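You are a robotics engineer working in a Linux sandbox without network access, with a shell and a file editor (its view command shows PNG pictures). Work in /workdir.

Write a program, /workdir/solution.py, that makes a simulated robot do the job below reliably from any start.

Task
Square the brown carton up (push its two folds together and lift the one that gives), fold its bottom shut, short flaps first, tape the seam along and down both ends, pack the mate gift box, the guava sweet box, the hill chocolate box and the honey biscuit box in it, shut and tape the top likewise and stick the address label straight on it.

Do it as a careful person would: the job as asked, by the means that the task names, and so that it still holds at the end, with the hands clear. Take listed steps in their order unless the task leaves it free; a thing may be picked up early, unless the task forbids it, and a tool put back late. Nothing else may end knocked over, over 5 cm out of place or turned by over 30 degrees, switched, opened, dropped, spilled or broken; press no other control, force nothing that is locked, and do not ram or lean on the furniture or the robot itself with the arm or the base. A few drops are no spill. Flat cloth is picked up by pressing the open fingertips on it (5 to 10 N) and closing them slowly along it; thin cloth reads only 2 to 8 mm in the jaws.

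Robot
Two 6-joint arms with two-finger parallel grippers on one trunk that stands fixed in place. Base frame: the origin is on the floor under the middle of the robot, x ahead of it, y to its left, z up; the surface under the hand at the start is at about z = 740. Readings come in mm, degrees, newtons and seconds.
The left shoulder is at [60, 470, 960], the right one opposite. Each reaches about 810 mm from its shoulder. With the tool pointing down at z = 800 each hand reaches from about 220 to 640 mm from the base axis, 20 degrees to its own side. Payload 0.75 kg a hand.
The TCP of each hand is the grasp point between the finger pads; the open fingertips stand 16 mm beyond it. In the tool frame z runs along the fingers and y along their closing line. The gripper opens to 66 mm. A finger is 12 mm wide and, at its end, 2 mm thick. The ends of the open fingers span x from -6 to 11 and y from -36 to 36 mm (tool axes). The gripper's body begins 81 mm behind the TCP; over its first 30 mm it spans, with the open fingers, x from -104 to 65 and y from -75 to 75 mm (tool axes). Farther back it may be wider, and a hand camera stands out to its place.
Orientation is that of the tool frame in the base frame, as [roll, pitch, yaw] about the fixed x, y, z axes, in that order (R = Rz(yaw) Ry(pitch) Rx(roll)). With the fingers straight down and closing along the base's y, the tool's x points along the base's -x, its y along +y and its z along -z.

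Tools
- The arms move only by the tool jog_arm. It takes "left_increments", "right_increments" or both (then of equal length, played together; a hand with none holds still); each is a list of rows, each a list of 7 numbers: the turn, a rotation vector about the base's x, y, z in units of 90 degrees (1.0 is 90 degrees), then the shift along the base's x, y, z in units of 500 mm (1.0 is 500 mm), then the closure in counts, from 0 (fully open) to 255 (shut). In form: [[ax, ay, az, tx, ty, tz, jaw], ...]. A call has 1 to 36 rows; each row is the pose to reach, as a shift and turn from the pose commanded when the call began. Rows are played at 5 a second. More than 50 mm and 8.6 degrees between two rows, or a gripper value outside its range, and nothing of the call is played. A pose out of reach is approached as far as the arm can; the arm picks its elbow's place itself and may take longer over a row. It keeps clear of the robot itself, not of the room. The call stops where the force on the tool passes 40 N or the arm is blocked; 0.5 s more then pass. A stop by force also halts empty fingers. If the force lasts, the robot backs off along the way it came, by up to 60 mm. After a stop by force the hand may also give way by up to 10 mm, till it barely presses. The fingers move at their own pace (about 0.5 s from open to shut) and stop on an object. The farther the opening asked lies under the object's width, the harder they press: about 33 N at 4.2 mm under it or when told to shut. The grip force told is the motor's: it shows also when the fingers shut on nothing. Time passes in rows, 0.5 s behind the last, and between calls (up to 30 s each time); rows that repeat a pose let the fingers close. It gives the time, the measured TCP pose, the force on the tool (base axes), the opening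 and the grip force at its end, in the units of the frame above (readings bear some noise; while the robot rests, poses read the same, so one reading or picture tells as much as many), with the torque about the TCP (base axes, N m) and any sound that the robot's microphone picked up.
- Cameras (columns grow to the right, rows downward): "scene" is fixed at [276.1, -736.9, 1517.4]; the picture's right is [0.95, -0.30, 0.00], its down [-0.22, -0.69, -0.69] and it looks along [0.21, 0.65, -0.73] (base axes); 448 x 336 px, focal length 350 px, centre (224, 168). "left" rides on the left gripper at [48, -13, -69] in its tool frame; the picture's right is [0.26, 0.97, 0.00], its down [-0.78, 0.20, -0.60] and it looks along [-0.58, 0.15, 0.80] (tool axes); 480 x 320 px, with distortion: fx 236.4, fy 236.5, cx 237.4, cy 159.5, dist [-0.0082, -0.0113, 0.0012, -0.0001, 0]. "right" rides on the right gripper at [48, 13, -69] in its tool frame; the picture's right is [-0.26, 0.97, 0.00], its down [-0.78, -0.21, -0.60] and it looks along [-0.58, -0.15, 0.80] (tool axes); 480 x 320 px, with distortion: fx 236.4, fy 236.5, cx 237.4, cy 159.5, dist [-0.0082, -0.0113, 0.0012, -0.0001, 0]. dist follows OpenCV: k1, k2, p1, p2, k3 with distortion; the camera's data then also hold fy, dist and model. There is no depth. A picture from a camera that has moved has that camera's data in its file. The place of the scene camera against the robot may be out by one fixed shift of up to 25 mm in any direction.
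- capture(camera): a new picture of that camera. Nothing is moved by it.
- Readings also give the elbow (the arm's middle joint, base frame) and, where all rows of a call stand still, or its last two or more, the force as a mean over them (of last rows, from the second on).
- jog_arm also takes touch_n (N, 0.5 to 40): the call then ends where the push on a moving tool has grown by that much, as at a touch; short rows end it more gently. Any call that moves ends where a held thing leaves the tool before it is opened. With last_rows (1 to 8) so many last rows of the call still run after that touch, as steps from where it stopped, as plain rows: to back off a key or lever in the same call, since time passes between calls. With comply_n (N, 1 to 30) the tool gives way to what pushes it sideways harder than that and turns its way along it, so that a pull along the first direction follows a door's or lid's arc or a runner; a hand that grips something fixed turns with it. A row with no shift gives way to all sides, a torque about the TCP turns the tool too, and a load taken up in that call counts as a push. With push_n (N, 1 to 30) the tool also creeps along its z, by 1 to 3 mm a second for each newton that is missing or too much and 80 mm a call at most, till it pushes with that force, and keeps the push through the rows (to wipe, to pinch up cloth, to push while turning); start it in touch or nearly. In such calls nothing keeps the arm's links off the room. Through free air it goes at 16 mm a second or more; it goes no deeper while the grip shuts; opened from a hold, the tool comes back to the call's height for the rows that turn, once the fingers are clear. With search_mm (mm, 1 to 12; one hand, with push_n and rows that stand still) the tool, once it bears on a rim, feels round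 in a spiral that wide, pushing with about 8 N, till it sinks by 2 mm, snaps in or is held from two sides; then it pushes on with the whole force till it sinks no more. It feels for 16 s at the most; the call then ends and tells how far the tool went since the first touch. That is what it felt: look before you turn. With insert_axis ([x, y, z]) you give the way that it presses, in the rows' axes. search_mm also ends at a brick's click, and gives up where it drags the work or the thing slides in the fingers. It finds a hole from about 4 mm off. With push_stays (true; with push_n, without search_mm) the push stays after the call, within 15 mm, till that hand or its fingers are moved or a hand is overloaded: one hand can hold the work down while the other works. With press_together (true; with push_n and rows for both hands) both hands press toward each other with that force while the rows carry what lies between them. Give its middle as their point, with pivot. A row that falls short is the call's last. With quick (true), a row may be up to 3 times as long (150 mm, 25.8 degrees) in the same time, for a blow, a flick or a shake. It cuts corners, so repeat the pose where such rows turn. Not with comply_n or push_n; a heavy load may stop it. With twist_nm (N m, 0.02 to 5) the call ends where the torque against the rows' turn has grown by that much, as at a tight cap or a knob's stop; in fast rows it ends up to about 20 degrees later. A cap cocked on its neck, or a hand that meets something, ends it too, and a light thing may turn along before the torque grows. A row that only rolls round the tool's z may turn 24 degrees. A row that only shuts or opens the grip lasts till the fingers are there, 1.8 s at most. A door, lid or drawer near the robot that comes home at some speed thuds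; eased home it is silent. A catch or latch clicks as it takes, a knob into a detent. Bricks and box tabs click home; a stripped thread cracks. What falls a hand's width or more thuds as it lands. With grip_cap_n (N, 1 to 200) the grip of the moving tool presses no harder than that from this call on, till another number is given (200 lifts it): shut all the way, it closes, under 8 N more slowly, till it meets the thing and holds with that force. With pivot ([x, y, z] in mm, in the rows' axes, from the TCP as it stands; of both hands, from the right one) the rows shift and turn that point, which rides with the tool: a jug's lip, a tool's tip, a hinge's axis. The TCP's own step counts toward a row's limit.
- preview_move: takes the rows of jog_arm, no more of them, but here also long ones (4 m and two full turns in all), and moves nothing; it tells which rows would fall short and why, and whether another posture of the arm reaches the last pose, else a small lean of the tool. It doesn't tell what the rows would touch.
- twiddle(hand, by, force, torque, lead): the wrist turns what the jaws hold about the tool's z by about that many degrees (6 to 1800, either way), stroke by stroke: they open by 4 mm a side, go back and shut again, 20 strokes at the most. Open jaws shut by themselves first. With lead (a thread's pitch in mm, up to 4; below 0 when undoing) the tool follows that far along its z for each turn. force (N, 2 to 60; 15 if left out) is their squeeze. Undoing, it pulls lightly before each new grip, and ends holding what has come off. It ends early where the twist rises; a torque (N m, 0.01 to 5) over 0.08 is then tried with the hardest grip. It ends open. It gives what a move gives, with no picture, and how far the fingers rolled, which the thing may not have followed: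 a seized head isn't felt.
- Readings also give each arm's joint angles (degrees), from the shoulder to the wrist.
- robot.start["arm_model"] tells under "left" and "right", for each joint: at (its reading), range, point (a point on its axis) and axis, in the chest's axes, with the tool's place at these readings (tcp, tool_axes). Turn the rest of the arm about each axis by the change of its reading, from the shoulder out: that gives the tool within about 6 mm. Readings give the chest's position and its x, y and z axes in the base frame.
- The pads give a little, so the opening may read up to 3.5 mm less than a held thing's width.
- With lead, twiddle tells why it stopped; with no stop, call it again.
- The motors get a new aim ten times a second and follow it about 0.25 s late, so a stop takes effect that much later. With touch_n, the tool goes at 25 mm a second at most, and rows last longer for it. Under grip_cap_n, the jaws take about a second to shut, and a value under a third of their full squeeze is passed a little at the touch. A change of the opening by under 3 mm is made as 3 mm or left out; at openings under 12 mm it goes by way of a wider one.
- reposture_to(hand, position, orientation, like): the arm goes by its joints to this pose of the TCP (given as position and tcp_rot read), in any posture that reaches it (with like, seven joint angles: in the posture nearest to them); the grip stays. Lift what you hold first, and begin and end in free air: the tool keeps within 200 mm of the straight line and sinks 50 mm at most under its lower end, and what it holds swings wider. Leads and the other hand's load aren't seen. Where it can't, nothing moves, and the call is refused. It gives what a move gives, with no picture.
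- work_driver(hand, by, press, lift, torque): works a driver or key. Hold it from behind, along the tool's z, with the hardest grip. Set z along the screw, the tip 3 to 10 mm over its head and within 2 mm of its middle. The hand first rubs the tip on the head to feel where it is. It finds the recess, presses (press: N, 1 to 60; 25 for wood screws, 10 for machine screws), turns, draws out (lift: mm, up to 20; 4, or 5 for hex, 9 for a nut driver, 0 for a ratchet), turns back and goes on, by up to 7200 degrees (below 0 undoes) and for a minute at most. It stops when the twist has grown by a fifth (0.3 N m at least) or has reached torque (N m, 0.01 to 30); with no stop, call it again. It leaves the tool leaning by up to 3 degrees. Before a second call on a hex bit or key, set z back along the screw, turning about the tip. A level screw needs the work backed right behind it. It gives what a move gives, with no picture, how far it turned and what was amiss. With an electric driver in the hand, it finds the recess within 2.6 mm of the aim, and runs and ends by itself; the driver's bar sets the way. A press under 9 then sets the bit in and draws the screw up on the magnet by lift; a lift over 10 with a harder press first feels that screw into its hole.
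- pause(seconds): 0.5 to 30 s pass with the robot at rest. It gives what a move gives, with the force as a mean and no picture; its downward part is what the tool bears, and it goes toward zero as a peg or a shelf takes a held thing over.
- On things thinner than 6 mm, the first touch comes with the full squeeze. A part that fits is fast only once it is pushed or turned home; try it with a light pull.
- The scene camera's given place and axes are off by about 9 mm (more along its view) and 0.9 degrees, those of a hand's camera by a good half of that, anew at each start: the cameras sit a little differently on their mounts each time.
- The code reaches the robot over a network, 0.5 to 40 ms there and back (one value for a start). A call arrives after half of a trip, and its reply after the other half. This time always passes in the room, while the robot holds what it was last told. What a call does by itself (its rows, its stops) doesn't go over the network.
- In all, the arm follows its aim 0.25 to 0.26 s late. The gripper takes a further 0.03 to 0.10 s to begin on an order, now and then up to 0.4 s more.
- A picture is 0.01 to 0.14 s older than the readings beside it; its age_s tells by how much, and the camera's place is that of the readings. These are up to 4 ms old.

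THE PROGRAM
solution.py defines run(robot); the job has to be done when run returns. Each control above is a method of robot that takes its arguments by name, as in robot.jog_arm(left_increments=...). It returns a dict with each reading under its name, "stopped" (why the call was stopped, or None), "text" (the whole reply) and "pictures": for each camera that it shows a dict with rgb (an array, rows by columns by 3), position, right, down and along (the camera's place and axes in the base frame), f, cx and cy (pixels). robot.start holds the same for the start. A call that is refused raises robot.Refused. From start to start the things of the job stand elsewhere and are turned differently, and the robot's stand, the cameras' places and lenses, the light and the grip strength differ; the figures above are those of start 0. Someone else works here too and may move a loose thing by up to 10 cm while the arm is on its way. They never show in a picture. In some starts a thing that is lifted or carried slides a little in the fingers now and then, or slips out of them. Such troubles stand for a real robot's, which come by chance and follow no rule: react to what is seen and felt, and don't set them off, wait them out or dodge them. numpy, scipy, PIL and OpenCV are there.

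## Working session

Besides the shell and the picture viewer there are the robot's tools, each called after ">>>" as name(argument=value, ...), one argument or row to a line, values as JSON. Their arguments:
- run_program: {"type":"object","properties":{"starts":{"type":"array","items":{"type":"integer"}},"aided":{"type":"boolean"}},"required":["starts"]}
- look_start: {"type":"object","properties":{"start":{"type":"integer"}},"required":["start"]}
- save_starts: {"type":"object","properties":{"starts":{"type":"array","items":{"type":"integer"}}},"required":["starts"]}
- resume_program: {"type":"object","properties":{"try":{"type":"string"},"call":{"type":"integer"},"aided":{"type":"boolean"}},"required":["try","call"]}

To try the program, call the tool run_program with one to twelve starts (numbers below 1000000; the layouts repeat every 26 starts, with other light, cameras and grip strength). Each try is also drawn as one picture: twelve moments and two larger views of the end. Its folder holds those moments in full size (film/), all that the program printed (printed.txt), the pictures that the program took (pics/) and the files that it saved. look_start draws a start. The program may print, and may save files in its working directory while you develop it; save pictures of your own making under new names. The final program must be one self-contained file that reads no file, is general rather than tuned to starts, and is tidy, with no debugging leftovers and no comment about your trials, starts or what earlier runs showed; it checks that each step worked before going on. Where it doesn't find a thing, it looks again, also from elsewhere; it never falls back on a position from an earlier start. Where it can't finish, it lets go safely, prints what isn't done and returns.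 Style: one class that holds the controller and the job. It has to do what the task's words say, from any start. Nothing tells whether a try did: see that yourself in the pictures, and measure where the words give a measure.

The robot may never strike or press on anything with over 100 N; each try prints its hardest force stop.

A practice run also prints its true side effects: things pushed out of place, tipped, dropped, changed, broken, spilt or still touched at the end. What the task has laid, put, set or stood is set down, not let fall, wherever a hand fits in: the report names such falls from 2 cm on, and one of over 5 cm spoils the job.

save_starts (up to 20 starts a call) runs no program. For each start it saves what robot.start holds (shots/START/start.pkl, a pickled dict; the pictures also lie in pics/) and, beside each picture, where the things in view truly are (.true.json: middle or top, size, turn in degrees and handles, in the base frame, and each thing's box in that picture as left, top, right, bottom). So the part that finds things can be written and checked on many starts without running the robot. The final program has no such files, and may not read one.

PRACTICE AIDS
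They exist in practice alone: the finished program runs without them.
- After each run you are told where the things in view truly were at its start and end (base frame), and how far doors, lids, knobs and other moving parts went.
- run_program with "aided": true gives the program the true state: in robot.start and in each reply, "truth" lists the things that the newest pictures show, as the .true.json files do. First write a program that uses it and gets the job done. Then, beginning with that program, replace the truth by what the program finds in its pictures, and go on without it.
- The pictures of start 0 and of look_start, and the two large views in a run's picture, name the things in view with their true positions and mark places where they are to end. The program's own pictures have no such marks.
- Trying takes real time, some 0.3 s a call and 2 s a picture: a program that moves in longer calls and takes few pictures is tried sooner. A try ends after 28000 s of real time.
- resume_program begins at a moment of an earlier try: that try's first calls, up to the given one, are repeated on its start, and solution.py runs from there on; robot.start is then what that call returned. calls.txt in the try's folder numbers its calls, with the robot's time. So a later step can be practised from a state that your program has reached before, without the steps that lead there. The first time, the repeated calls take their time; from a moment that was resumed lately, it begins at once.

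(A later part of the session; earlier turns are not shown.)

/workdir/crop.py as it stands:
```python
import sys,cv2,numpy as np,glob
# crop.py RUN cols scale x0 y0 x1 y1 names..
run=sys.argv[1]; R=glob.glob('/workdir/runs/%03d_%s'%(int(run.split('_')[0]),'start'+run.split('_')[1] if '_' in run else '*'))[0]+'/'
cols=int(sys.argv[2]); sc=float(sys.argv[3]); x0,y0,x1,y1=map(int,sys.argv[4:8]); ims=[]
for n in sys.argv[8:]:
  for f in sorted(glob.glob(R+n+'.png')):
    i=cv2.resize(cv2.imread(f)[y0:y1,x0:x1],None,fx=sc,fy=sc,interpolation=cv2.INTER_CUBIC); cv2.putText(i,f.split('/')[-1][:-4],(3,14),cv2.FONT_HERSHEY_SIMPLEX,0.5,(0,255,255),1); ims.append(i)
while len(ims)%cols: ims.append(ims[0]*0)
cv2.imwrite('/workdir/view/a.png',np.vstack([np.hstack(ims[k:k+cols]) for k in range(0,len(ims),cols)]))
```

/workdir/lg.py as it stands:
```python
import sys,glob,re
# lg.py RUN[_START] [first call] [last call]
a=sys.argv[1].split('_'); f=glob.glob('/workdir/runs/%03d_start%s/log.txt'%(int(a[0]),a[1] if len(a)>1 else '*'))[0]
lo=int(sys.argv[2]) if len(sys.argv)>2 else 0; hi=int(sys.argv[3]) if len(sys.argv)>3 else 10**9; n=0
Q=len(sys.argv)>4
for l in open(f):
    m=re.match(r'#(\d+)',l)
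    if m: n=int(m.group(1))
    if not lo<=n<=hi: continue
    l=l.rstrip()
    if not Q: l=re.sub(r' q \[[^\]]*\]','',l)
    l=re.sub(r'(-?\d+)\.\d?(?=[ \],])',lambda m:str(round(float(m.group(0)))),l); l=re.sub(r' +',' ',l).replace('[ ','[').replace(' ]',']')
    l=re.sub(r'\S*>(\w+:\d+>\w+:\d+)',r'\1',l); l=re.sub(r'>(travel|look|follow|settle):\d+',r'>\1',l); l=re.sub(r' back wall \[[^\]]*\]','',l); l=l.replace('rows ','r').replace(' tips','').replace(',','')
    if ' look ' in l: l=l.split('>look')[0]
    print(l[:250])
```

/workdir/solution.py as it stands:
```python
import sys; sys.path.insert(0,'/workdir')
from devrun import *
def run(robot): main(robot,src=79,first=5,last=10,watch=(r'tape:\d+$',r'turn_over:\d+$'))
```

```bash
cd /workdir; python3 lg.py 084 114 300
```

```text
#114 t134 fold_short_flaps:1165>follow r2 | l [325 -74 921] lag [-12 -4 1] F [3 -3 4] w 19 | r [412 -115 923] lag [10 -9 -1] F [-11 -3 3] w 19.2
 T front [417 -12 876] 154 90 bbf -2 btf -1 bw 92 fbf -2 ftf 3 lbf 102 ltf -0 lw 88 rbf 103 rtf -0 rw 88
== step 6 trap the short bottom flaps: call 114 sim 134 wall 63
#115 t136 trap_short_flaps:1190 r9 | l [301 -70 919] lag [-5 -1 -5] F [3 -6 1] w 0 | r [368 -88 905] lag [-1 0 -1] F [6 6 1] w 65.5
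 T front [412 -9 876] 155 90 bbf -2 btf 0 bw 92 fbf -2 ftf 1 lbf 103 ltf -0 lw 88 rbf 101 rtf -0 rw 88
#116 t140 trap_short_flaps:1193 r14 | l [309 16 1040] lag [0 -1 4] F [1 -1 2] w 0.0
 T front [412 -9 876] 155 90 bbf -2 btf 0 bw 92 fbf -2 ftf 1 lbf 102 ltf -0 lw 88 rbf 101 rtf -0 rw 88
#117 t143 trap_short_flaps:1195 r16 | l [279 -57 979] lag [2 2 -15] F [-3 5 6] w 0.0
 T front [412 -10 876] 155 90 bbf -2 btf 0 bw 92 fbf 61 ftf 1 lbf 102 ltf -0 lw 88 rbf 101 rtf -0 rw 88
#118 t147 trap_short_flaps:1196 r16 | r [354 -160 1041] lag [-1 0 4] F [5 2 -1] w 0.0
 T front [412 -9 876] 155 90 bbf -1 btf 0 bw 92 fbf 61 ftf 1 lbf 89 ltf -0 lw 88 rbf 87 rtf -0 rw 88
== step 7 fold the long bottom flaps: call 118 sim 147 wall 118
#119 t152 fold_long_flaps:1200 r21 | l [284 -43 1033] lag [2 0 5] F [-1 0 -4] w 0 | r [381 -102 986] lag [-3 0 -8] F [-3 -1 6] w 0.0
 T front [408 -18 876] 155 90 bbf 55 btf 6 bw 92 fbf 46 ftf -1 lbf 89 ltf -0 lw 88 rbf 89 rtf -0 rw 88
#120 t157 fold_long_flaps:1202 r22 | r [378 -103 1034] lag [0 1 5] F [0 0 -5] w 0.0
 T front [409 -12 876] 155 90 bbf 45 btf 2 bw 92 fbf 46 ftf 1 lbf 89 ltf -0 lw 88 rbf 89 rtf -0 rw 88
#121 t159 overview:920>travel r7 | l [327 189 1115] lag [0 -1 3] F [0 -1 -2] w 66 | r [329 -334 1110] lag [-1 0 2] F [-1 1 -4] w 66.0
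 T front [409 -12 876] 155 90 bbf 45 btf 2 bw 92 fbf 46 ftf 1 lbf 89 ltf -0 lw 88 rbf 89 rtf -0 rw 88
#122 look left overview:921
#123 look right overview:921
 fit see_boxes:726>seek_box:712 [300 165 740 90] -> [300 165 740 90] sd [20 20 2 10] agree 0.00
 fit see_boxes:726>seek_box:712 [497 196 740 91] -> [497 200 741 91] sd [1 0 1 1] agree 1.00
 fit see_boxes:726>seek_box:712 [375 255 740 120] -> [375 255 740 120] sd [20 20 2 10] agree 0.00
 fit see_boxes:726>seek_box:712 [615 210 740 0] -> [621 214 740 1] sd [2 1 2 1] agree 0.95
 fit see_carton:1124>find_card:934 [364 -90 63 0 88 88 50 50] -> [370 -88 65 -2 88 88 45 45] sd [1 1 0 0 8 8 1 1] agree 0.66
 fit see_carton:1124>find_card:934 [372 -90 67 0 88 88 50 50] -> [370 -88 65 -2 88 88 45 44] sd [1 1 0 0 8 8 1 1] agree 0.66
== step 8 tape the bottom: call 123 sim 159 wall 161
#124 t163 take_gun:1230>travel r16 | r [407 -630 894] lag [0 -1 2] F [0 0 2] w 66.0
 T front [409 -12 876] 155 90 bbf 45 bw 92 fbf 46 ftf 1 lbf 89 lw 88 rbf 89 rtf -0 rw 88
#125 look right take_gun:1231
 fit take_gun:1231>seek_gun:758 [451 -600 12] -> [443 -606 10] sd [0 0 0] agree 0.84
#126 t165 tape:1275>take_gun:1234 r4 | r [402 -630 797] lag [2 0 1] F [-1 0 1] w 56.0
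 T front [409 -12 876] 155 90 bbf 45 bw 92 fbf 46 ftf 1 lbf 89 lw 88 rbf 89 rtf -0 rw 88
#127 t166 tape:1275>take_gun:1236 r3 | r [402 -630 756] lag [2 0 0] F [-3 2 4] w 56.0
 T front [409 -12 876] 155 90 bbf 45 bw 92 fbf 46 ftf 1 lbf 89 lw 88 rbf 89 rtf -0 rw 88
#128 t167 tape:1275>take_gun:1238 r1 | r [403 -631 756] lag [1 2 1] F [-2 2 4] w 21.7
 T front [409 -12 876] 155 90 bbf 45 bw 92 fbf 46 ftf 1 lbf 89 lw 88 rbf 89 rtf -0 rw 88
#129 t169 tape:1275>take_gun:1239 r6 | r [400 -630 818] lag [4 0 8] F [0 -1 -9] w 21.7
 T front [409 -12 876] 155 90 bbf 45 bw 92 fbf 46 ftf 1 lbf 89 lw 88 rbf 89 rtf -0 rw 88
#130 t170 tape:1275>take_gun:1244 r5 | r [399 -630 917] lag [4 0 8] F [1 0 -9] w 21.7
 T front [409 -12 876] 155 90 bbf 45 bw 92 fbf 46 ftf 1 lbf 89 lw 88 rbf 89 rtf -0 rw 88
#131 t176 tape:1276>travel r26 | r [527 -214 1135] lag [0 0 10] F [-9 -3 -9] w 21.7
 T front [409 -12 876] 155 90 bbf 45 btf 2 bw 92 fbf 46 ftf 1 lbf 89 ltf -0 lw 88 rbf 89 rtf -0 rw 88
#132 look left tape:1277
#133 look right tape:1277
 fit tape:1278>see_gun:1261 [-56 -17 -2 51] -> [-62 -18 -2 50] sd [2 1 2 3] agree 0.43
 fit see_carton:1124>find_card:934 [362 -88 63 -2 88 88 45 45] -> [368 -89 66 -2 88 88 45 46] sd [1 1 1 1 8 8 3 1] agree 0.71
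#134 t179 tape:1280>travel r12 | l [310 -64 1002] lag [2 0 2] F [-2 6 0] w 65.7
 T front [409 -12 876] 155 90 bbf 45 btf 2 bw 92 fbf 46 ftf 1 lbf 89 lw 88 rbf 89 rtf -0 rw 88
#135 t181 tape:1281 r7 | l [310 -69 934] lag [2 5 -16] F [0 0 12] w 64.7
 P136 front [409 -12 876] 155 90 bbf 88 btf 2 bw 92 fbf 90 ftf 2 lbf 90 rbf 90 rtf -0 rw 88
#137 t183 tape:1282 r5 | r [535 -153 1054] lag [1 2 9] F [8 4 -1] w 21.7
 P138 front [409 -12 876] 155 90 bbf 89 btf 2 bw 92 fbf 90 lbf 90 lw 88 rbf 90 rtf -0 rw 88
#139 t184 tape:1283>settle r1 | r [536 -151 1056] lag [0 0 7] F [3 1 -7] w 21.7
 T front [409 -12 876] 155 90 bbf 89 btf 2 bw 92 fbf 90 lbf 90 lw 88 rbf 90 rtf -0 rw 88
#140 t184 tape:1283>settle r1 | r [536 -150 1064] lag [0 -2 0] F [2 1 -8] w 21.7
 T front [409 -12 876] 155 90 bbf 89 btf 2 bw 92 fbf 90 ftf 2 lbf 90 rbf 90 rtf -0 rw 88
#141 t186 tape:1284 r5 | r [513 -144 1067] lag [-8 6 -3] F [12 4 -2] w 21.7
 P142 front [409 -12 876] 155 90 bbf 89 btf 2 bw 92 fbf 90 ftf 1 lbf 90 rbf 90 rtf -0 rw 88
#143 t190 tape:1285 r19 | r [391 -83 1125] lag [-2 -2 -11] F [6 6 2] w 22 ['heard: rip']
 P144 front [409 -12 876] 155 90 bbf 90 btf 2 bw 92 fbf 90 ftf 2 lbf 90 rbf 90 rtf -0 rw 88
#145 t191 tape:1286 r1 | r [391 -83 1125] lag [0 0 -11] F [-2 -5 -4] w 21.7
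 P146 front [409 -12 876] 155 90 bbf 90 btf 2 bw 92 fbf 90 ftf 2 lbf 90 rbf 90 rtf -0 rw 88
#147 t195 tape:1287 r18 | l [380 -15 961] lag [-1 -2 3] F [0 0 2] w 55.6
 P148 front [410 -11 876] 155 90 bbf 90 bw 92 fbf 89 ftf 2 lbf 90 lw 88 rbf 90 rtf -0 rw 88
#149 t196 tape:1288 r4 | l [381 -22 936] lag [-2 5 -19] F [2 -2 14] w 56 ['heard: snap rip']
 P150 front [408 -14 876] 155 90 bbf 89 bw 92 fbf 89 ftf 0 lbf 90 lw 88 rbf 90 rtf -0 rw 88
#151 t201 tape:1289 r22 | r [136 28 1082] lag [2 -1 -6] F [2 -8 -6] w 22 ['heard: rip snap']
 P152 front [408 -14 876] 155 90 bbf 89 bw 92 fbf 89 ftf 0 lbf 90 lw 88 rbf 90 rtf -0 rw 88
#153 t204 tape:1290 r10 | r [154 20 1041] lag [11 -4 -5] F [-5 10 -4] w 21.8
 P154 front [408 -14 876] 155 90 bbf 89 bw 92 fbf 89 ftf 0 lbf 90 lw 88 rbf 90 rtf -0 rw 88
#155 t205 tape:1293 r2 | r [164 16 1063] lag [1 -2 -4] F [-2 2 -7] w 21.8
 P156 front [408 -14 876] 155 90 bbf 89 bw 92 fbf 89 ftf 0 lbf 90 lw 88 rbf 90 rtf -0 rw 88
#157 t206 tape:1293 r3 | r [162 18 1092] lag [2 -3 -3] F [0 1 -6] w 21.8
 P158 front [408 -14 876] 155 90 bbf 89 bw 92 fbf 89 ftf 0 lbf 90 lw 88 rbf 90 rtf -0 rw 88
#159 t207 tape:1293 r3 | r [153 21 1126] lag [1 -1 -7] F [2 -7 -8] w 21.8
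 P160 front [408 -14 876] 155 90 bbf 89 bw 92 fbf 89 ftf 0 lbf 90 lw 88 rbf 90 rtf -0 rw 88
#161 t208 tape:1293 r3 | r [152 22 1165] lag [3 -2 -6] F [1 -9 -9] w 21.8
 P162 front [408 -14 876] 155 90 bbf 89 bw 92 fbf 89 ftf 0 lbf 90 lw 88 rbf 90 rtf -0 rw 88
#163 t209 tape:1293 r4 | r [152 22 1211] lag [3 -2 -7] F [1 -10 -10] w 21.8
 P164 front [408 -14 876] 155 90 bbf 89 bw 92 fbf 89 ftf 0 lbf 90 lw 88 rbf 90 rtf -0 rw 88
#165 t211 tape:1296 r7 | r [102 -86 1182] lag [3 -4 -8] F [0 8 -1] w 21.8
 P166 front [408 -14 876] 155 90 bbf 89 bw 92 fbf 89 ftf 0 lbf 90 lw 88 rbf 90 rtf -0 rw 88
#167 t212 tape:1297 r3 | l [381 -15 975] lag [-2 -2 4] F [1 -1 -4] w 55.6
 P168 front [409 -13 876] 155 90 bbf 89 bw 92 fbf 89 ftf 1 lbf 90 lw 88 rbf 90 rtf -0 rw 88
#169 t220 put_gun:1250>travel r33 | r [400 -627 920] lag [3 -3 6] F [0 1 0] w 21.7
 T front [409 -13 876] 155 90 bbf 89 bw 92 fbf 89 ftf 1 lbf 90 lw 88 rbf 90 rtf -0 rw 88
#170 t221 tape:1298>put_gun:1251 r4 | r [400 -629 827] lag [4 -1 4] F [0 -1 -1] w 21.7
 T front [409 -13 876] 155 90 bbf 89 bw 92 fbf 89 ftf 1 lbf 90 lw 88 rbf 90 rtf -0 rw 88
#171 t223 tape:1298>put_gun:1252 r8 | r [403 -632 756] lag [1 2 0] F [-2 2 5] w 21.7
 T front [409 -13 876] 155 90 bbf 89 bw 92 fbf 89 ftf 1 lbf 90 lw 88 rbf 90 rtf -0 rw 88
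#172 t224 tape:1298>put_gun:1253 r1 | r [403 -631 755] lag [1 2 1] F [-3 2 3] w 55.6
 T front [409 -13 876] 155 90 bbf 89 bw 92 fbf 89 ftf 1 lbf 90 lw 88 rbf 90 rtf -0 rw 88
#173 t226 tape:1298>put_gun:1255 r5 | r [402 -632 864] lag [2 2 2] F [0 0 -4] w 55.6
 T front [409 -13 876] 155 90 bbf 89 bw 92 fbf 89 ftf 1 lbf 90 lw 88 rbf 90 rtf -0 rw 88
#174 t229 overview:920>travel r15 | l [327 189 1114] lag [-1 -1 3] F [4 -3 2] w 66 | r [328 -335 1110] lag [-1 0 2] F [1 0 -3] w 65.7
 T front [409 -13 876] 155 90 bbf 89 btf 1 bw 92 fbf 89 ftf 1 lbf 90 ltf -0 lw 88 rbf 90 rw 88
#175 look left overview:921
#176 look right overview:921
 fit see_boxes:726>seek_box:712 [300 165 740 90] -> [300 165 740 90] sd [20 20 2 10] agree 0.00
 fit see_boxes:726>seek_box:712 [497 196 740 91] -> [497 200 741 91] sd [1 0 1 1] agree 1.00
 fit see_boxes:726>seek_box:712 [375 255 740 120] -> [375 255 740 120] sd [20 20 2 10] agree 0.00
 fit see_boxes:726>seek_box:712 [615 210 740 0] -> [621 214 740 1] sd [2 1 2 1] agree 1.00
 fit see_carton:1124>find_card:934 [360 -89 66 0 90 90 90 90] -> [370 -88 65 -1 90 90 87 89] sd [1 1 0 0 8 8 2 2] agree 0.70
== step 9 turn it over: call 176 sim 229 wall 447
#177 t233 turn_over:1317>travel r12 | l [433 48 902] lag [0 -1 3] F [-8 4 1] w 66 | r [306 -224 902] lag [1 1 3] F [0 -1 2] w 65.7
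 T front [409 -13 876] 155 90 bbf 89 btf 1 bw 92 fbf 89 ftf 1 lbf 90 lw 88 rbf 90 rw 88
#178 t234 turn_over:1318 r4 | l [417 14 850] lag [0 -2 2] F [-6 4 3] w 66 | r [322 -190 850] lag [1 1 2] F [-3 -2 3] w 65.7
 P179 front [409 -13 876] 155 90 bbf 89 btf 1 bw 92 fbf 89 ftf 1 lbf 90 lw 88 rbf 90 rtf -0 rw 88
#180 t235 turn_over:1319>settle r1 | l [417 13 852] lag [0 0 0] F [-7 6 2] w 66 | r [323 -188 850] lag [0 0 2] F [0 -1 -3] w 65.7
 T front [409 -13 876] 155 90 bbf 89 btf 1 bw 92 fbf 89 ftf 1 lbf 90 lw 88 rbf 90 rtf -0 rw 88
#181 t236 turn_over:1320 r5 | l [431 3 852] lag [-29 -24 4] F [-3 16 2] w 66 | r [337 -165 846] lag [1 10 10] F [-9 -16 3] w 65.7
 P182 front [416 -1 876] 154 90 bbf 89 btf 0 bw 92 fbf 89 ftf 1 lbf 90 ltf -0 lw 88 rbf 90 rw 88
#184 t246 turn_over:1321 r41 | l [379 29 934] lag [0 0 0] F [-1 0 1] w 66 | r [371 -82 941] lag [0 0 0] F [2 2 0] w 66 ['stopped in row 5 (right hand): the force on the tool passed its limit at 40 N (the readings are from after the stop); the command
 P185 front [476 20 876] 170 90 bbf 90 btf -0 bw 92 fbf 89 ftf 1 lbf 90 rbf 90 rtf -0 rw 88
#186 t248 turn_over:1324 r14 | l [378 25 933] lag [0 0 0] F [-1 0 1] w 66 | r [375 -78 940] lag [0 0 0] F [2 1 0] w 66 ['stopped in row 8 (right hand): the force on the tool passed its limit at 40 N (the readings are from after the stop); the command
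 P187 front [475 17 876] 170 90 bbf 90 btf 2 bw 92 fbf 89 ftf -1 lbf 90 rbf 90 rtf -0 rw 88
#188 t249 turn_over:1325 r14 | l [382 39 931] lag [0 0 0] F [-4 4 0] w 66 | r [382 -96 940] lag [0 0 0] F [-3 -1 1] w 66 ['stopped in row 6 (right hand): the force on the tool passed its limit at 47 N (the readings are from after the stop); the comma
 P189 front [476 19 876] 170 90 bbf 90 btf 0 bw 92 fbf 89 ftf 0 lbf 90 rbf 90 rtf -0 rw 88
#190 t251 overview:920>travel r7 | l [329 187 1115] lag [-2 1 2] F [0 -1 -4] w 66 | r [327 -334 1110] lag [0 -1 1] F [0 1 -2] w 65.7
 T front [476 19 876] 170 90 bbf 90 btf 0 bw 92 fbf 89 ftf 0 lbf 90 rbf 90 rtf -0 rw 88
#191 look left overview:921
#192 look right overview:921
 fit see_boxes:726>seek_box:712 [300 165 740 90] -> [300 165 740 90] sd [20 20 2 10] agree 0.00
 fit see_boxes:726>seek_box:712 [497 196 740 91] -> [497 199 741 91] sd [1 0 1 1] agree 1.00
 fit see_boxes:726>seek_box:712 [375 255 740 120] -> [375 255 740 120] sd [20 20 2 10] agree 0.00
 fit see_boxes:726>seek_box:712 [615 210 740 0] -> [621 214 740 1] sd [2 1 2 1] agree 0.95
 fit see_carton:1124>find_card:934 [456 -65 83 0 0 0 0 0] -> [458 -62 80 -2 0 -3 0 2] sd [1 1 0 1 1 1 1 1] agree 0.62
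 fit see_carton:1124>find_card:934 [360 -25 85 0 0 0 0 0] -> [410 -54 80 -4 -6 0 0 2] sd [4 1 1 3 5 8 2 1] agree 0.25
== step 10 pack the boxes: call 192 sim 251 wall 531
#193 t254 take_box:843>travel r6 | l [542 222 841] lag [1 1 0] F [0 0 3] w 65.7
 T front [476 19 876] 170 90 bbf 90 bw 92 fbf 89 ftf 0 lbf 90 ltf 0 rbf 90 rw 88
#194 look left take_box:844
 fit take_box:844>seek_box:712 [615 210 740 0] -> [620 208 740 0] sd [1 0 1 0] agree 0.91
#195 t255 pack_box:1345>take_box:854 r3 | l [599 213 794] lag [2 0 -1] F [-8 3 2] w 65.7
 T bbf 90 btf 0 bw 92 fbf 89 lbf 90 ltf 0 rbf 90 rtf -0 rw 88
#196 t256 take_box:855>settle r1 | l [602 212 793] lag [0 1 0] F [-7 3 2] w 65.7
 T bbf 90 btf 0 bw 92 fbf 89 lbf 90 ltf 0 rbf 90 rtf -0 rw 88
#197 t257 pack_box:1345>take_box:856 r3 | l [619 207 762] lag [1 0 0] F [-7 3 3] w 65.7
 T bbf 90 btf 0 bw 92 fbf 89 lbf 90 ltf 0 rbf 90 rtf -0 rw 88
#198 t258 pack_box:1345>take_box:858 r1 | l [620 207 761] lag [-1 0 1] F [-8 3 3] w 56.8
 T bbf 90 btf 0 bw 92 fbf 89 lbf 90 ltf 0 rbf 90 rtf -0 rw 88
FAILED at call 198 ~~~^^^^^^^^^^^^^^^^^^^^^^^^^^^^^^^^^^^^^^^
 File "/workdir/job.py" line 1361 in <genexpr>
 if not any(self.pack_box(name) for _ in range(6)):
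 ~~~~~~~~~~~~~^^^^^^
 File "/workdir/job.py" line 1350 in pack_box
 if not self.carried(LEFT name self.travel({LEFT: [raised(self.goal[LEFT]) self.in_carton(name 1 over tilt)]} step=55 swing=14)):
 ~~~~~~~~~~~^^^^^^^^^^^^^^^^^^^^^^^^^^^^^^^^^^^^^^^^^^^^^^^^^^^^^^^^^^^^^^^^^^^^^^^^^^^^^^^^^^^^^^^^^^^
 File "/workdir/job.py" line 461 in travel
 raise RuntimeError(f'the {hand} hand does not reach {pose[0].round()}')
RuntimeError: the left hand does not reach [501 -70 986]
```

```bash
cd /workdir; python3 crop.py 084 4 2.2 100 20 320 220 p136 p138 p142 p144 p148 p150 p152 p154 p156 p158 p166 p179
```

```text
(no output)
```

View /workdir/view/a.png

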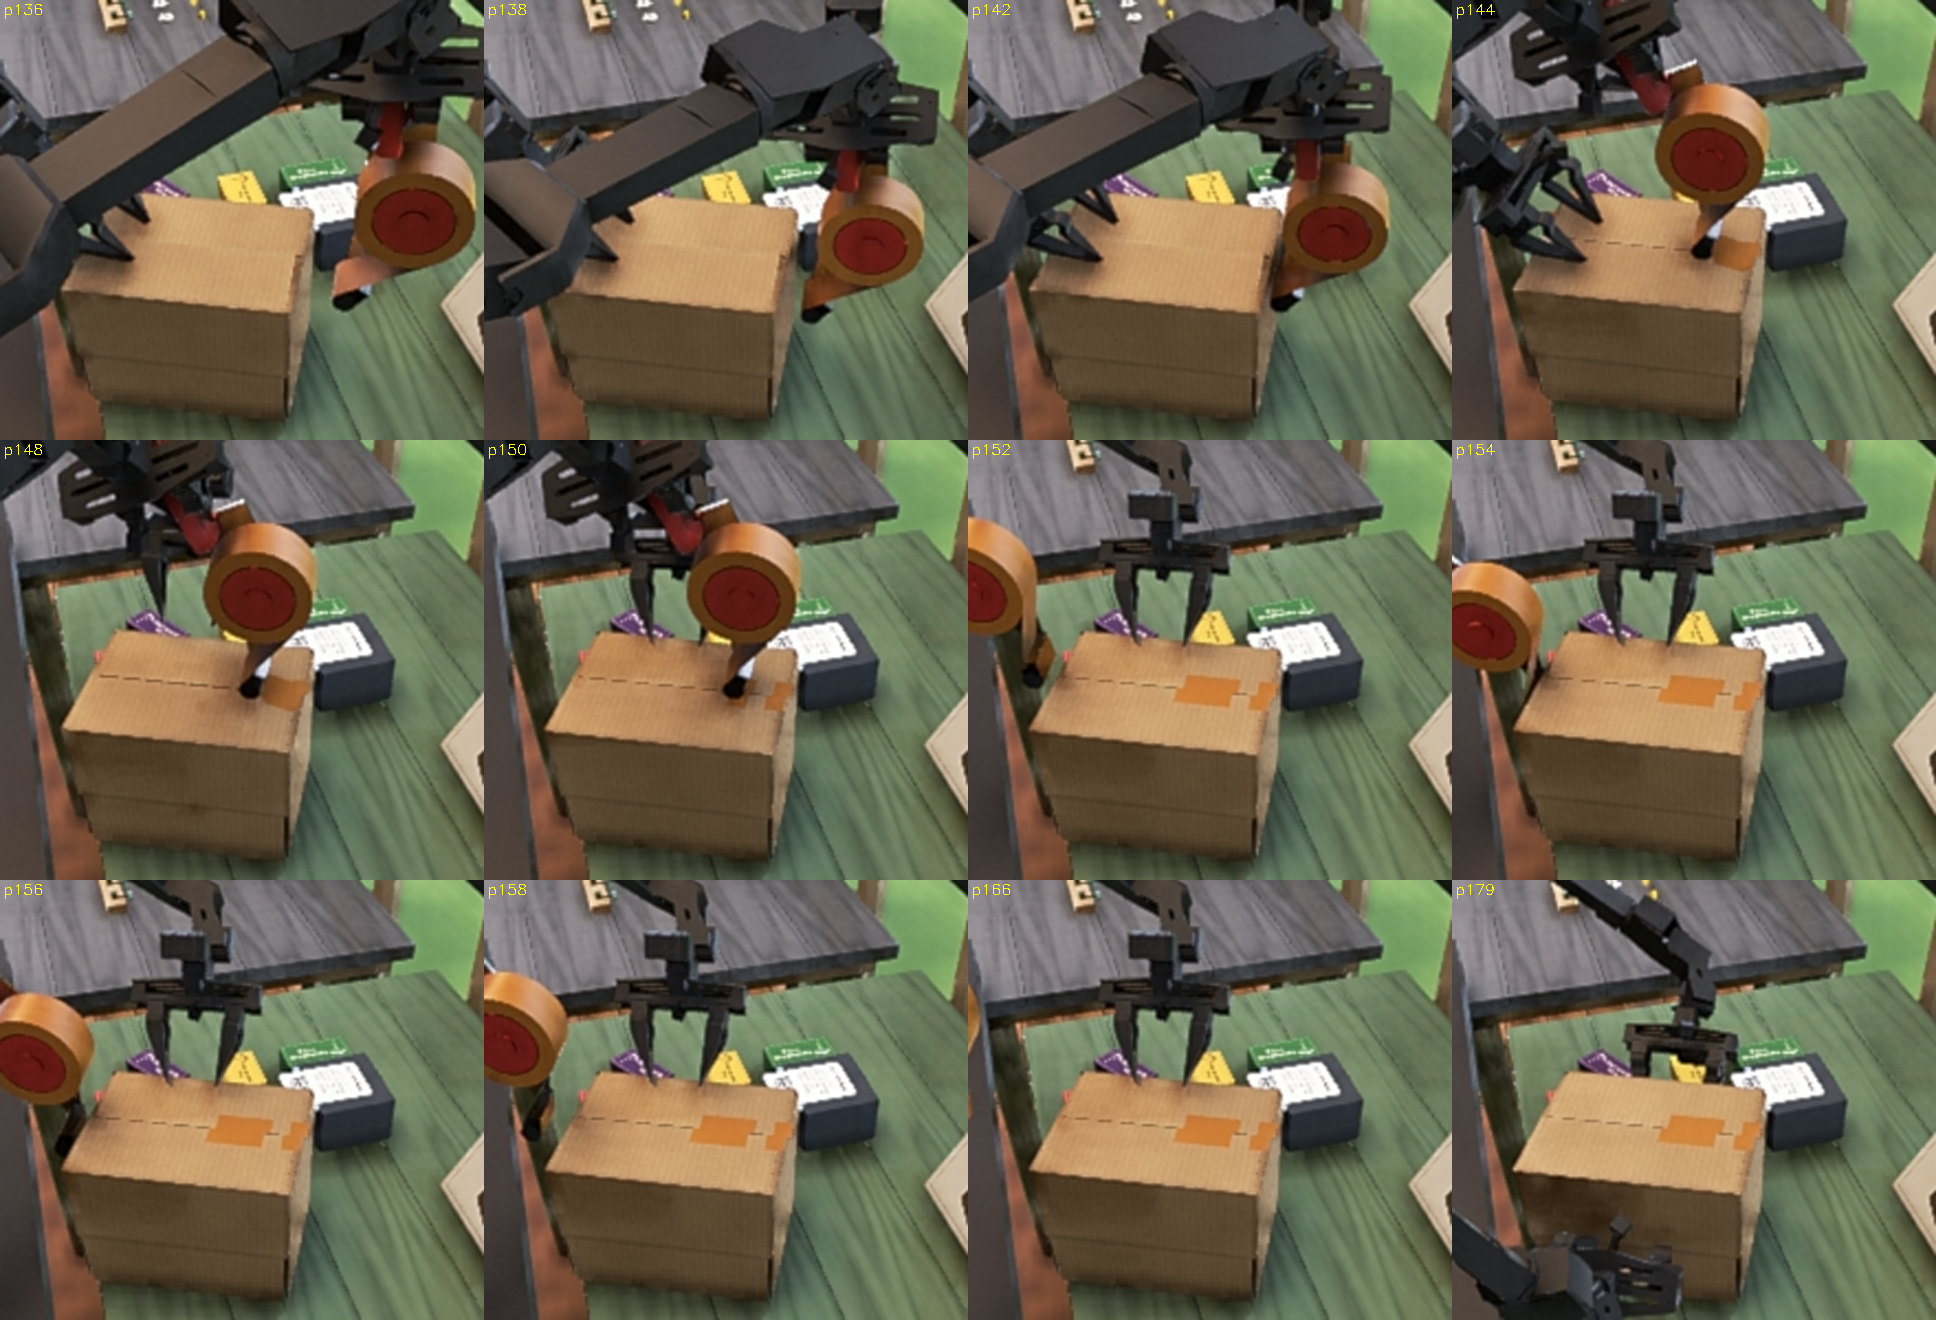

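```bash
cd /workdir; grep -l -i "snap\|rip" runs/*/printed.txt runs/*/log.txt 2>/dev/null; grep -l -i "roll" runs/0[0-7]*/solution.py | tr '\n' ' '
```

```text
runs/003_start0/printed.txt
runs/055_start13/printed.txt
runs/057_start13/printed.txt
runs/058_start13/printed.txt
runs/059_start13/printed.txt
runs/060_start13/printed.txt
runs/061_start13/printed.txt
runs/083_start0/printed.txt
runs/083_start0/log.txt
runs/084_start0/log.txt
runs/060_start13/solution.py runs/061_start13/solution.py runs/069_start13/solution.py runs/070_start11/solution.py 
```

```bash
cd /workdir; for r in 057 058 059 060 061; do echo "=== $r"; cat runs/${r}_start13/solution.py | cut -c1-220; grep -v "^ *T\|^$" runs/${r}_start13/printed.txt | cut -c1-170 | tail -42; done
```

```text
=== 057
import sys; sys.path.insert(0,'/workdir')
from dev import *
def run(robot):
    d=Dev(robot,(56,145)); d.lax=1
    h='right'
    c,n=A(387,-114,929),Rz(80)@X; l=np.cross(Z,n); B=np.array([l,n,Z])
    def gp(s,z,e,o=0):
        p,R=gunpose(c+s*l+z*Z+o*n,e,l,beta=50,gx=-57); return p,R@Rz(180)
    def st(tag,cam='right'):
        d.state(tag,cam,pic=tag); P=gunstate(d); d.show(h); print('   M',d.r['right_moment'],None if P is None else B@(P-c))
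    d.jgo(h,*gp(-150,-10,85,-110),quiet=True); d.go(h,gp(-150,-30,86),hold=2,quiet=True); st('a0')
    d.go(h,gp(-120,-30,86),step=8,quiet=True); st('a1')
    d.go(h,gp(-115,10,80),gp(-105,25,70),gp(-80,15,60),step=8,turn=3,quiet=True); st('a2')
    d.go(h,gp(-30,0,55),step=8,quiet=True); st('a3')
    d.go('left',d.c('left')+Z*35+n*30,d.c('left')+Z*70+n*90,quiet=True); st('a4','scene')
    RL=frame(-Z-n*1.0,x=Z); p=c+l*20+n*70-RL[:,2]*16
    d.jgo('left',p+Z*45,RL,150,quiet=True); d.go('left',p-Z*18,step=10); st('a5','left')
    d.go(h,gp(40,-3,50),step=8,quiet=True); st('b0','left')
    d.go(h,gp(120,-3,42),step=8,quiet=True); st('b1','scene')
    d.go(h,gp(150,-3,38),step=8,quiet=True); st('b2','scene')
#148 a0 back [399.0, -28.0, 876.0] None None bbf 89 btf -4 bw 89 fbf 90 lbf 90 ltf -0 lw 91 rbf 93 rw 91
    roller [ 530.2 -139.1  885. ] in tool [122.   37.9 155.6] tcp in gun [-56.7 -15.3  -3.4] beta 53 []
#148  r p [ 554.3 -143.6 1084.8] e [  0.3  -0.2 -14.6] [-1.7  0.5  0. ] F [-11.2  -4.7  -8.9] w 21.9 q [ 24  33  45  30  77 -58]
   M [0.13, 0.01, 0.03] [-145.4    0.2  -44. ]
#150 a1 back [399.0, -28.0, 876.0] None None bbf 89 btf -4 bw 89 fbf 90 lbf 90 ltf -0 lw 91 rbf 93 rw 91
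    roller [ 519.7 -147.   874.9] in tool [124.   33.4 154.9] tcp in gun [-56.6 -15.4  -3.1] beta 52 []
#150  r p [ 539.1 -147.  1075.2] e [ 14.6  -8.8 -24.2] [-2.4  0.3 -1.2] F [16.8  4.2 -0.1] w 21.9 q [ 25  28  56  29  72 -59]
   M [0.06, -0.33, 0.02] [-136.4   -9.4  -54.1]
   ['heard: rip, rip']
#152 a2 back [399.0, -28.0, 876.0] None None bbf 90 btf -4 bw 89 fbf 90 lbf 90 ltf -0 lw 91 rbf 93 rw 91
    roller [ 475.7 -129.2  941.2] in tool [123.6  30.2 152.9] tcp in gun [-54.4 -16.   -2.6] beta 52 []
#152  r p [ 402.5 -114.8 1125.6] e [ 5.9  0.9 -7.1] [-1.8 -0.5  0.2] F [6.6 5.5 2.7] w 21.9 q [ 45  -2  93   3  42 -48]
   M [-0.11, -0.04, 0.01] [-90.    0.4  12.2]
   ['heard: rip']
#154 a3 back [388.0, -32.0, 881.0] None None bbf 90 btf -6 bw 89 fbf 90 lbf 91 ltf -0 lw 91 rbf 93 rw 91
    roller [ 454.8 -137.   947.3] in tool [121.9  35.5 152.9] tcp in gun [-54.3 -16.4  -2. ] beta 52 []
#154  r p [ 363.  -121.3 1122.9] e [ 31.6 -17.1  12.1] [-0.2 -3.2 -3.7] F [16.7  3.  10.1] w 21.6 q [ 54 -10 105 -19  34 -26]
   M [0.0, -0.14, -0.08] [-70.8 -10.8  18.3]
   ['heard: rip']
#156 a4 back [369.0, -9.0, 876.0] None None bbf 90 btf 1 bw 89 fbf 90 lbf 90 ltf -0 lw 91 rbf 93 rw 91
    roller [ 432.  -120.   940.4] in tool [122.7  32.3 152.6] tcp in gun [-54.  -15.9  -0.8] beta 51 []
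#156  r p [ 339.9 -106.  1115.7] e [ 8.5 -1.8  4.9] [-0.8 -2.2 -0.5] F [2.1 3.1 3.9] w 22.1 q [ 57 -10 106 -19  35 -26]
   M [-0.04, -0.49, 0.02] [-45.4   1.9  11.4]
#158  l p [381.4 -35.4 948.6] e [-0.  -5.  26.3] [-1.5  0.9  0.4] F [-2.3  2.8 16.4] w 25.8 q [ 46  34  74  48  52 103]
#159 a5 back [367.0, -16.0, 876.0] None None bbf 90 btf -3 bw 89 fbf 90 lbf 90 ltf -0 lw 91
    roller [ 427.8 -123.   939.6] in tool [126.1  31.5 149.7] tcp in gun [-53.7 -16.   -0.3] beta 50 []
#159  r p [ 336.  -104.4 1114.3] e [ 4.6 -0.2  3.5] [-1.1 -2.2  0.1] F [1.5 1.3 3.8] w 21.9 q [ 58 -10 106 -19  35 -26]
   M [-0.21, -0.44, -0.04] [-41.7  -1.7  10.6]
   ['heard: rip, rip']
#161 b0 back [367.0, -17.0, 876.0] None None bbf 90 btf -4 bw 89 fbf 90 lbf 90 ltf -0 lw 91
    roller [ 363.2 -110.2  939.9] in tool [125.5  27.7 149.8] tcp in gun [-52.8 -15.9  -0.4] beta 50 []
#161  r p [ 253.4  -88.1 1102.4] e [6.2 1.3 2.8] [-1.7 -2.4  0.5] F [3.7 3.6 4.5] w 22.1 q [ 76 -14 113 -45  41   3]
   M [-0.12, -0.61, 0.08] [24.1 -0.4 10.9]
   ['heard: rip, rip']
#163 b1 back [367.0, -17.0, 876.0] None None bbf 90 btf -4 bw 89 fbf 90 lbf 90 ltf -0 lw 91
    roller [ 281.1 -100.6  940.1] in tool [126.6  27.7 148.4] tcp in gun [-52.4 -15.6  -0.2] beta 50 []
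#163  r p [ 150.8  -73.3 1085.3] e [ 5.2 -1.9  1.6] [-1.6 -2.3  0.2] F [ 1.7 -4.5  1.5] w 22.1 q [ 99 -10 115 -64  58  27]
   M [-0.15, -0.42, 0.14] [106.6  -5.2  11.1]
#165 b2 back [367.0, -17.0, 876.0] None None bbf 90 btf -4 bw 89 fbf 90 lbf 90 ltf -0 lw 91
    roller [252.  -93.5 941. ] in tool [123.8  27.1 149.4] tcp in gun [-51.3 -15.9  -0.2] beta 50 []
#165  r p [ 111.   -67.1 1074.4] e [ 5.5 -2.7 -0.2] [-2.  -2.7  0.4] F [ 3.  -4.7  0.3] w 22.1 q [107  -5 115 -68  66  33]
   M [-0.23, -0.53, 0.14] [136.5  -3.3  12. ]
=== 058
import sys; sys.path.insert(0,'/workdir')
from dev import *
def run(robot):
    d=Dev(robot,(57,165)); d.lax=1
    h='right'
    c,n=A(349,-102,929),Rz(76)@X; l=np.cross(Z,n); B=np.array([l,n,Z])
    def gp(s,z,e,o=0):
        p,R=gunpose(c+s*l+z*Z+o*n,e,l,beta=50,gx=-52); return p,R@Rz(180)
    def st(tag,cam='scene'):
        d.state(tag,cam,pic=tag); P=gunstate(d); d.show(h); print('   M',d.r['right_moment'],None if P is None else B@(P-c))
    d.go(h,gp(148,-3,38),step=8,quiet=True); st('a0')
    d.go(h,gp(150,-20,35),gp(125,-35,32),step=8,quiet=True); st('a1')
    d.go(h,gp(118,-70,32),step=8,quiet=True); st('a2')
    for e in (42,52,62):
        d.go(h,gp(118,-72,e),step=8,turn=3,quiet=True); st('b%d'%e)
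    d.go(h,gp(170,-60,62),step=8,turn=3,quiet=True); st('c0')
   ['heard: rip']
#167 a0 front [328.0, -186.0, 876.0] -14.0 90 bbf 90 btf -4 bw 89 fbf 90 lbf 90 lw 91 rbf 93 rw 91
    roller [204.2 -70.7 915.2] in tool [121.1  43.3 149.1] tcp in gun [-52.3 -15.8  -0.4] beta 51 []
#167  r p [  78.8  -37.6 1063.3] e [ 1.3 -3.3 -8.2] [-2.3 -1.4  0. ] F [ 2.8 -5.4 -4.8] w 21.9 q [111   4 105 -65  72  36]
   M [0.11, 0.21, 0.16] [148.1  -4.7 -13.8]
#169 a1 front [328.0, -186.0, 876.0] -14.0 90 bbf 90 btf -4 bw 89 fbf 90 lbf 90 lw 91 rbf 93 rw 91
    roller [214.  -70.2 881.3] in tool [120.4  46.2 148.1] tcp in gun [-51.8 -15.8   0. ] beta 51 []
#169  r p [  79.9  -37.2 1020.9] e [-5.8 -0.8 -4. ] [-1.3  0.   0.2] F [-2.3  0.  -0.3] w 21.9 q [112   9 110 -71  71  44]
   M [0.06, 0.56, -0.08] [138.6  -1.8 -47.7]
#171 a2 front [328.0, -186.0, 876.0] -14.0 90 bbf 90 btf -4 bw 89 fbf 90 lbf 90 ltf -0 rbf 93 rw 91
    roller [215.4 -70.4 844.2] in tool [120.   50.9 147.4] tcp in gun [-52.2 -15.6  -0.5] beta 51 []
#171  r p [ 84.2 -39.1 987.5] e [-8.3 -1.1 -2.4] [-1.1 -0.   0.5] F [-5.5 -0.7 -1.2] w 22.3 q [111  11 114 -74  69  51]
   M [0.03, 0.65, -0.21] [137.3  -1.7 -84.8]
#173 b42 front [329.0, -187.0, 876.0] -14.0 90 bbf 90 btf -4 bw 89 fbf 90 lbf 90 ltf -0 rbf 93 rw 91
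    roller [212.4 -68.5 837.7] in tool [120.6  52.  148.1] tcp in gun [-53.2 -15.2  -0.6] beta 51 []
#173  r p [ 104.1  -42.  1001.3] e [-12.6   2.1 -10.1] [-2.  -1.1  1.4] F [-6.7  4.5 -5.2] w 22.3 q [106   5 115 -69  61  46]
   M [0.14, 0.26, -0.12] [140.7  -0.5 -91.3]
#175 b52 front [333.0, -186.0, 876.0] -13.0 90 bbf 90 btf -2 bw 89 fbf 90 lbf 90 ltf -0 rbf 93 rw 91
    roller [200.2 -64.9 842.5] in tool [122.5  51.6 146.8] tcp in gun [-53.3 -15.1  -0.1] beta 50 []
#175  r p [ 122.6  -46.1 1023.7] e [-21.9   4.9  -6.4] [-1.4 -0.6  2.9] F [-9.4  1.8 -2.2] w 22.3 q [100  -2 115 -59  52  39]
   M [0.09, 0.36, -0.16] [153.3  -0.  -86.5]
#177 b62 front [337.0, -185.0, 876.0] -13.0 90 bbf 90 btf -0 bw 89 fbf 90 lbf 90 ltf -0 rbf 93 rw 91
    roller [190.  -59.7 849.1] in tool [123.5  51.4 146.7] tcp in gun [-53.8 -14.8  -0. ] beta 50 []
#177  r p [ 145.6  -50.4 1042.4] e [-29.5   8.2  -1.2] [-0.3 -0.2  3.6] F [-12.2   2.1   1.5] w 22.3 q [ 92  -7 114 -45  44  27]
   M [0.05, 0.57, -0.13] [164.5   2.6 -79.9]
#179 c0 front [337.0, -185.0, 876.0] -13.0 90 bbf 90 btf -0 bw 89 fbf 90 lbf 90 ltf -0 rbf 93 rw 91
    roller [172.4 -62.2 853.2] in tool [117.   53.2 151.7] tcp in gun [-54.3 -15.6  -0.8] beta 52 []
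#179  r p [ 125.8  -51.  1046.2] e [ 1.2 -4.9 -9.4] [-2.4 -0.9 -0.5] F [ 1.5 -6.8 -6.2] w 22.5 q [ 97  -5 111 -46  53  32]
   M [0.07, 0.27, 0.07] [181.   -4.1 -75.8]
=== 059
import sys; sys.path.insert(0,'/workdir')
from dev import *
def run(robot):
    d=Dev(robot,(58,179)); d.lax=1
    h='right'
    c,n=A(357,-100,929),Rz(77)@X; l=np.cross(Z,n); B=np.array([l,n,Z])
    d.go('left',d.c('left')+Z*60,quiet=True)
    d.jgo('left',*d.lookpose('left',c+l*200+n*170+Z*60,c+l*120-Z*50),0); d.state('a0','left','a0')
    d.go(h,d.c(h)+l*10+Z*100,step=10); d.state('a1','left','a1')
    d.go(h,d.c(h)+l*0+Z*50-n*150,step=20); d.state('a2','left','a2'); d.cap('scene','a3')
    d.jgo('left',*d.lookpose('left',c+l*240+n*30+Z*60,c+l*120-Z*50),0); d.state('a4','left','a4')
    d.jgo('left',*d.lookpose('left',c+l*100+n*200+Z*200,c),0); d.state('a5','left','a5')
#181  l p [237.   36.6 964.9] e [ 4.2  1.7 -3. ] [1.3 1.6 1.4] F [ 4.  -6.5 -0.9] w 66.0 q [ 63   3 114  27  26 -28]
#182 a0 back [371.0, -9.0, 876.0] None None bbf 90 btf 1 bw 89 fbf 90 lbf 90 ltf -0 lw 91
#183  r p [ 116.1  -42.9 1140.4] e [  1.2   0.9 -15.2] [-2.9 -1.1 -0.6] F [ 0.6 -2.3 -7.5] w 22.5 q [ 98  -5  92 -40  68  19]
#184 a1 front [337.0, -179.0, 876.0] -12.0 90 bbf 90 btf 1 bw 89 fbf 90 lbf 90 ltf -0 lw 91
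   ['heard: snap']
#185  r p [  79.1 -185.4 1202. ] e [-2.   4.6 -3.6] [-2.  -1.2  0.1] F [-0.8  5.6  0.1] w 22.5 q [115 -28 101 -43  88  22]
#186 a2 front [337.0, -179.0, 876.0] -12.0 90 bbf 90 btf 1 bw 89 fbf 90 lbf 90 ltf -0 lw 91
#188  l p [199.1 -52.1 954.7] e [ 2.1  5.  -1. ] [1.  0.2 0.8] F [-0.5  9.1 -1.7] w 66.0 q [ 87  34  67 -36  76  34]
#189 a4 front [337.0, -179.0, 876.0] -12.0 90 bbf 90 btf 1 bw 89 fbf 90 lbf 90 ltf -0 lw 91
#190  l p [ 345.3   50.4 1081.9] e [ 5.1 -0.1 -8.4] [2.  1.3 1.5] F [ 5.6 -7.5  2.4] w 66.0 q [ 49  13  73  18  71 -15]
#191 a5 front [337.0, -179.0, 876.0] -12.0 90 bbf 90 btf 1 bw 89 fbf 90 lbf 90 lw 91 rbf 93 rw 91
=== 060
import sys; sys.path.insert(0,'/workdir')
from dev import *
def run(robot):
    d=Dev(robot,(57,165)); d.lax=1
    h='right'
    c,n=A(349,-102,929),Rz(76)@X; l=np.cross(Z,n); B=np.array([l,n,Z])
    def gp(s,z,e,o=0):
        p,R=gunpose(c+s*l+z*Z+o*n,e,l,beta=50,gx=-52); return p,R@Rz(180)
    def st(tag,cam='right'):
        d.state(tag,cam,pic=tag); g=d.truth['red tape gun']; p,R=d.pose(h); gc=A(*g['centre']); gy=-R[:,1]; gx=unit(gc-A(*g['handles'][0])-17*gy); gy=unit(gy-gx*(gx@gy))
        print('    roller',B@(gc+141.5*gx-50.5*gy-c),'read',B@(p+R@A(122,35,150)-c),'F',B@d.F(h),'M',d.r['right_moment'])
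    d.go(h,gp(122,-3,22),step=8,turn=3,quiet=True); st('a0')
    for k,(s,z) in enumerate(((132,-3),(138,-3),(134,-6),(122,-12),(112,-25),(110,-45))):
        d.go(h,gp(s,z,20),step=3,quiet=True); st('b%d'%k)
    d.go('left',d.c('left')+Z*60,quiet=True)
    d.jgo('left',*d.lookpose('left',c+l*170+n*190+Z*30,c+l*130-Z*50),0); d.state('c0','left','c0')
   ['heard: rip']
#167 a0 back [367.0, -17.0, 876.0] None None bbf 90 btf -4 bw 89 fbf 90 lbf 90 ltf -0 lw 91
    roller [107.7  -7.8  12.7] read [111.4  -1.8   2.7] F [-4.2 -4.1  0.7] M [-0.11, -0.42, -0.02]
#169 b0 back [367.0, -17.0, 876.0] None None bbf 90 btf -4 bw 89 fbf 90 lbf 90 ltf -0 lw 91
    roller [118.7  -4.3  11.8] read [122.1   0.1   2.2] F [-5.8 -3.4  0.3] M [-0.12, -0.31, 0.13]
#171 b1 back [367.0, -17.0, 876.0] None None bbf 90 btf -4 bw 89 fbf 90 lbf 90 ltf -0 lw 91
    roller [138.2  -4.8  -8.7] read [135.3  -1.   -4.7] F [-4.1 -4.8 -2.5] M [0.1, 0.22, 0.01]
#173 b2 back [367.0, -17.0, 876.0] None None bbf 90 btf -4 bw 89 fbf 90 lbf 90 ltf -0 lw 91
    roller [137.9  -1.9 -12.4] read [133.5  -0.5  -7.7] F [ 1.5  1.4 -2. ] M [0.0, 0.24, -0.13]
#175 b3 back [367.0, -17.0, 876.0] None None bbf 90 btf -4 bw 89 fbf 90 lbf 90 ltf -0 lw 91
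    roller [137.5  -2.7 -28.9] read [130.9   0.6 -19.2] F [ 8.   2.6 -5. ] M [0.0, 0.57, -0.22]
   ['heard: snap, rip']
#177 b4 back [367.0, -17.0, 876.0] None None bbf 90 btf -3 bw 89 fbf 90 lbf 90 ltf -0 lw 91
    roller [136.3   1.4 -50.8] read [122.7   1.5 -30.2] F [ 7.2  0.5 -2.6] M [0.09, 0.67, -0.26]
#179 b5 back [368.0, -17.0, 876.0] None None bbf 90 btf -3 bw 89 fbf 90 lbf 90 ltf -0 lw 91
    roller [134.9  -0.2 -66.7] read [122.2   2.6 -46.9] F [ 5.8  0.  -0.5] M [0.07, 0.75, -0.28]
#181  l p [252.2  44.1 942.8] e [ 4.6  2.7 -2.5] [1.7 1.7 1.4] F [ 4.2 -5.5 -1.9] w 66.0 q [ 52  10 116  67  38 -72]
#182 c0 back [380.0, -12.0, 876.0] None None bbf 90 btf 0 bw 89 fbf 90 lbf 90 ltf -0 lw 91
=== 061
import sys; sys.path.insert(0,'/workdir')
from dev import *
def run(robot):
    d=Dev(robot,(57,165)); d.lax=1
    h='right'
    c,n=A(349,-102,929),Rz(76)@X; l=np.cross(Z,n); B=np.array([l,n,Z])
    def gp(s,z,e,o=0):
        p,R=gunpose(c+s*l+z*Z+o*n,e,l,beta=50,gx=-52); return p,R@Rz(180)
    def st(tag,cam='right'):
        d.state(tag,cam); g=d.truth['red tape gun']; p,R=d.pose(h); gc=A(*g['centre']); gy=-R[:,1]; gx=unit(gc-A(*g['handles'][0])-17*gy); gy=unit(gy-gx*(gx@gy))
        print('    roller',B@(gc+141.5*gx-50.5*gy-c),'read',B@(p+R@A(122,35,150)-c),'F',B@d.F(h),'M',d.r['right_moment'])
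    d.go(h,gp(122,-3,30),gp(140,-3,30),step=5,turn=3,quiet=True); st('a0')
    for k,(s,z,e) in enumerate(((122,0,30),(108,2,30),(106,-20,30),(106,-42,30),(106,-42,38),(106,-42,46),(106,-42,54))):
        d.go(h,gp(s,z,e),step=4,turn=3,quiet=True); st('b%d'%k)
    d.go(h,gp(150,-42,54),step=8,quiet=True)
    d.go('left',d.c('left')+Z*60,quiet=True)
    d.jgo('left',*d.lookpose('left',c+l*170+n*190+Z*30,c+l*130-Z*50),0,quiet=True); d.cap('left','c0')
    d.go(h,gp(170,100,54),gp(170,100,54,-150),step=15,quiet=True); d.cap('left','c1')
    G=Rz(33); p=A(469,-462,769)+G@A(-52,-17,0); R=G@Ry(-36)@FL@Rz(180)
    d.jgo(h,p+Z*280,R,quiet=True); d.go(h,p+Z*70,quiet=True); d.go(h,p-Z*3,step=10,hold=1); d.grip(h,60,quiet=True); d.go(h,p+Z*130,step=20,quiet=True); d.cap(h); print(d.truth['red tape gun'])
    d.jgo(h,*d.lookpose(h,c-l*200-n*150+Z*70,c-l*124-Z*30),0); d.cap(h,'c2')
   ['heard: rip']
#167 a0 back [367.0, -17.0, 876.0] None None bbf 90 btf -4 bw 89 fbf 90 lbf 90 ltf -0 lw 91
    roller [127.6  -3.2   8.5] read [131.6  -0.1   1.5] F [-2.  -4.2  0.4] M [-0.08, -0.28, -0.02]
#169 b0 back [367.0, -17.0, 876.0] None None bbf 90 btf -4 bw 89 fbf 90 lbf 90 ltf -0 lw 91
    roller [137.7  -3.3 -19. ] read [130.5  -0.7 -11.8] F [ 6.6  6.2 -4.5] M [0.08, 0.61, -0.14]
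   ['heard: rip']
#171 b1 back [367.0, -17.0, 876.0] None None bbf 90 btf -4 bw 89 fbf 90 lbf 90 ltf -0 lw 91
    roller [136.8  -0.2 -29.4] read [120.6   0.6 -11.5] F [ 8.5  5.9 -5.1] M [0.13, 0.86, -0.25]
   ['heard: rip']
#173 b2 back [367.0, -17.0, 876.0] None None bbf 90 btf -3 bw 89 fbf 90 lbf 90 ltf -0 lw 91
    roller [134.6   0.4 -41.6] read [119.8   1.1 -25.1] F [ 5.4 -0.8 -1. ] M [0.05, 0.9, -0.22]
#175 b3 back [368.0, -17.0, 876.0] None None bbf 90 btf -3 bw 89 fbf 90 lbf 90 ltf -0 lw 91
    roller [134.6   0.6 -63.6] read [119.5   1.2 -46.5] F [ 5.5 -0.7 -1.2] M [0.09, 0.87, -0.09]
#177 b4 back [368.0, -17.0, 876.0] None None bbf 90 btf -3 bw 89 fbf 90 lbf 90 ltf -0 lw 91
    roller [134.7   1.3 -69.3] read [117.5   1.7 -53.7] F [ 7.2  5.4 -5.7] M [0.29, 0.68, -0.04]
#179 b5 back [368.0, -17.0, 876.0] None None bbf 90 btf -3 bw 89 fbf 90 lbf 90 ltf -0 lw 91
    roller [138.7  -2.5 -66.5] read [119.8  -0.6 -53.1] F [ 6.9  1.  -5.5] M [0.14, 0.48, -0.09]
#181 b6 back [368.0, -17.0, 876.0] None None bbf 90 btf -3 bw 89 fbf 90 lbf 90 ltf -0 lw 91
    roller [147.8  -0.6 -63.1] read [126.6   1.1 -52.4] F [ 7.8  0.8 -2.3] M [0.12, 0.59, -0.11]
   ['heard: snap']
#190  r p [ 433.8 -502.8  770.9] e [-0.8  1.8  4.9] [0.2 0.7 2. ] F [-2.4  0.8  6.5] w 21.9 q [-20  24 132  87  29  44]
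{'name': 'red tape gun', 'centre': [471.0, -457.0, 769.0], 'size': [307.0, 125.0, 58.0], 'yaw': 34.0, 'tilt': 0, 'foot_top_z': [740.0, 798.0], 'handles': [[403.0, -523.0,
#194  r p [ 517.3 -221.4  959.5] e [ 0.1 -1.4 -2.7] [-1.2 -0.1 -0.5] F [-11.1  -2.   -0.4] w 65.8 q [ 13  44  54  46  98 -46]
```

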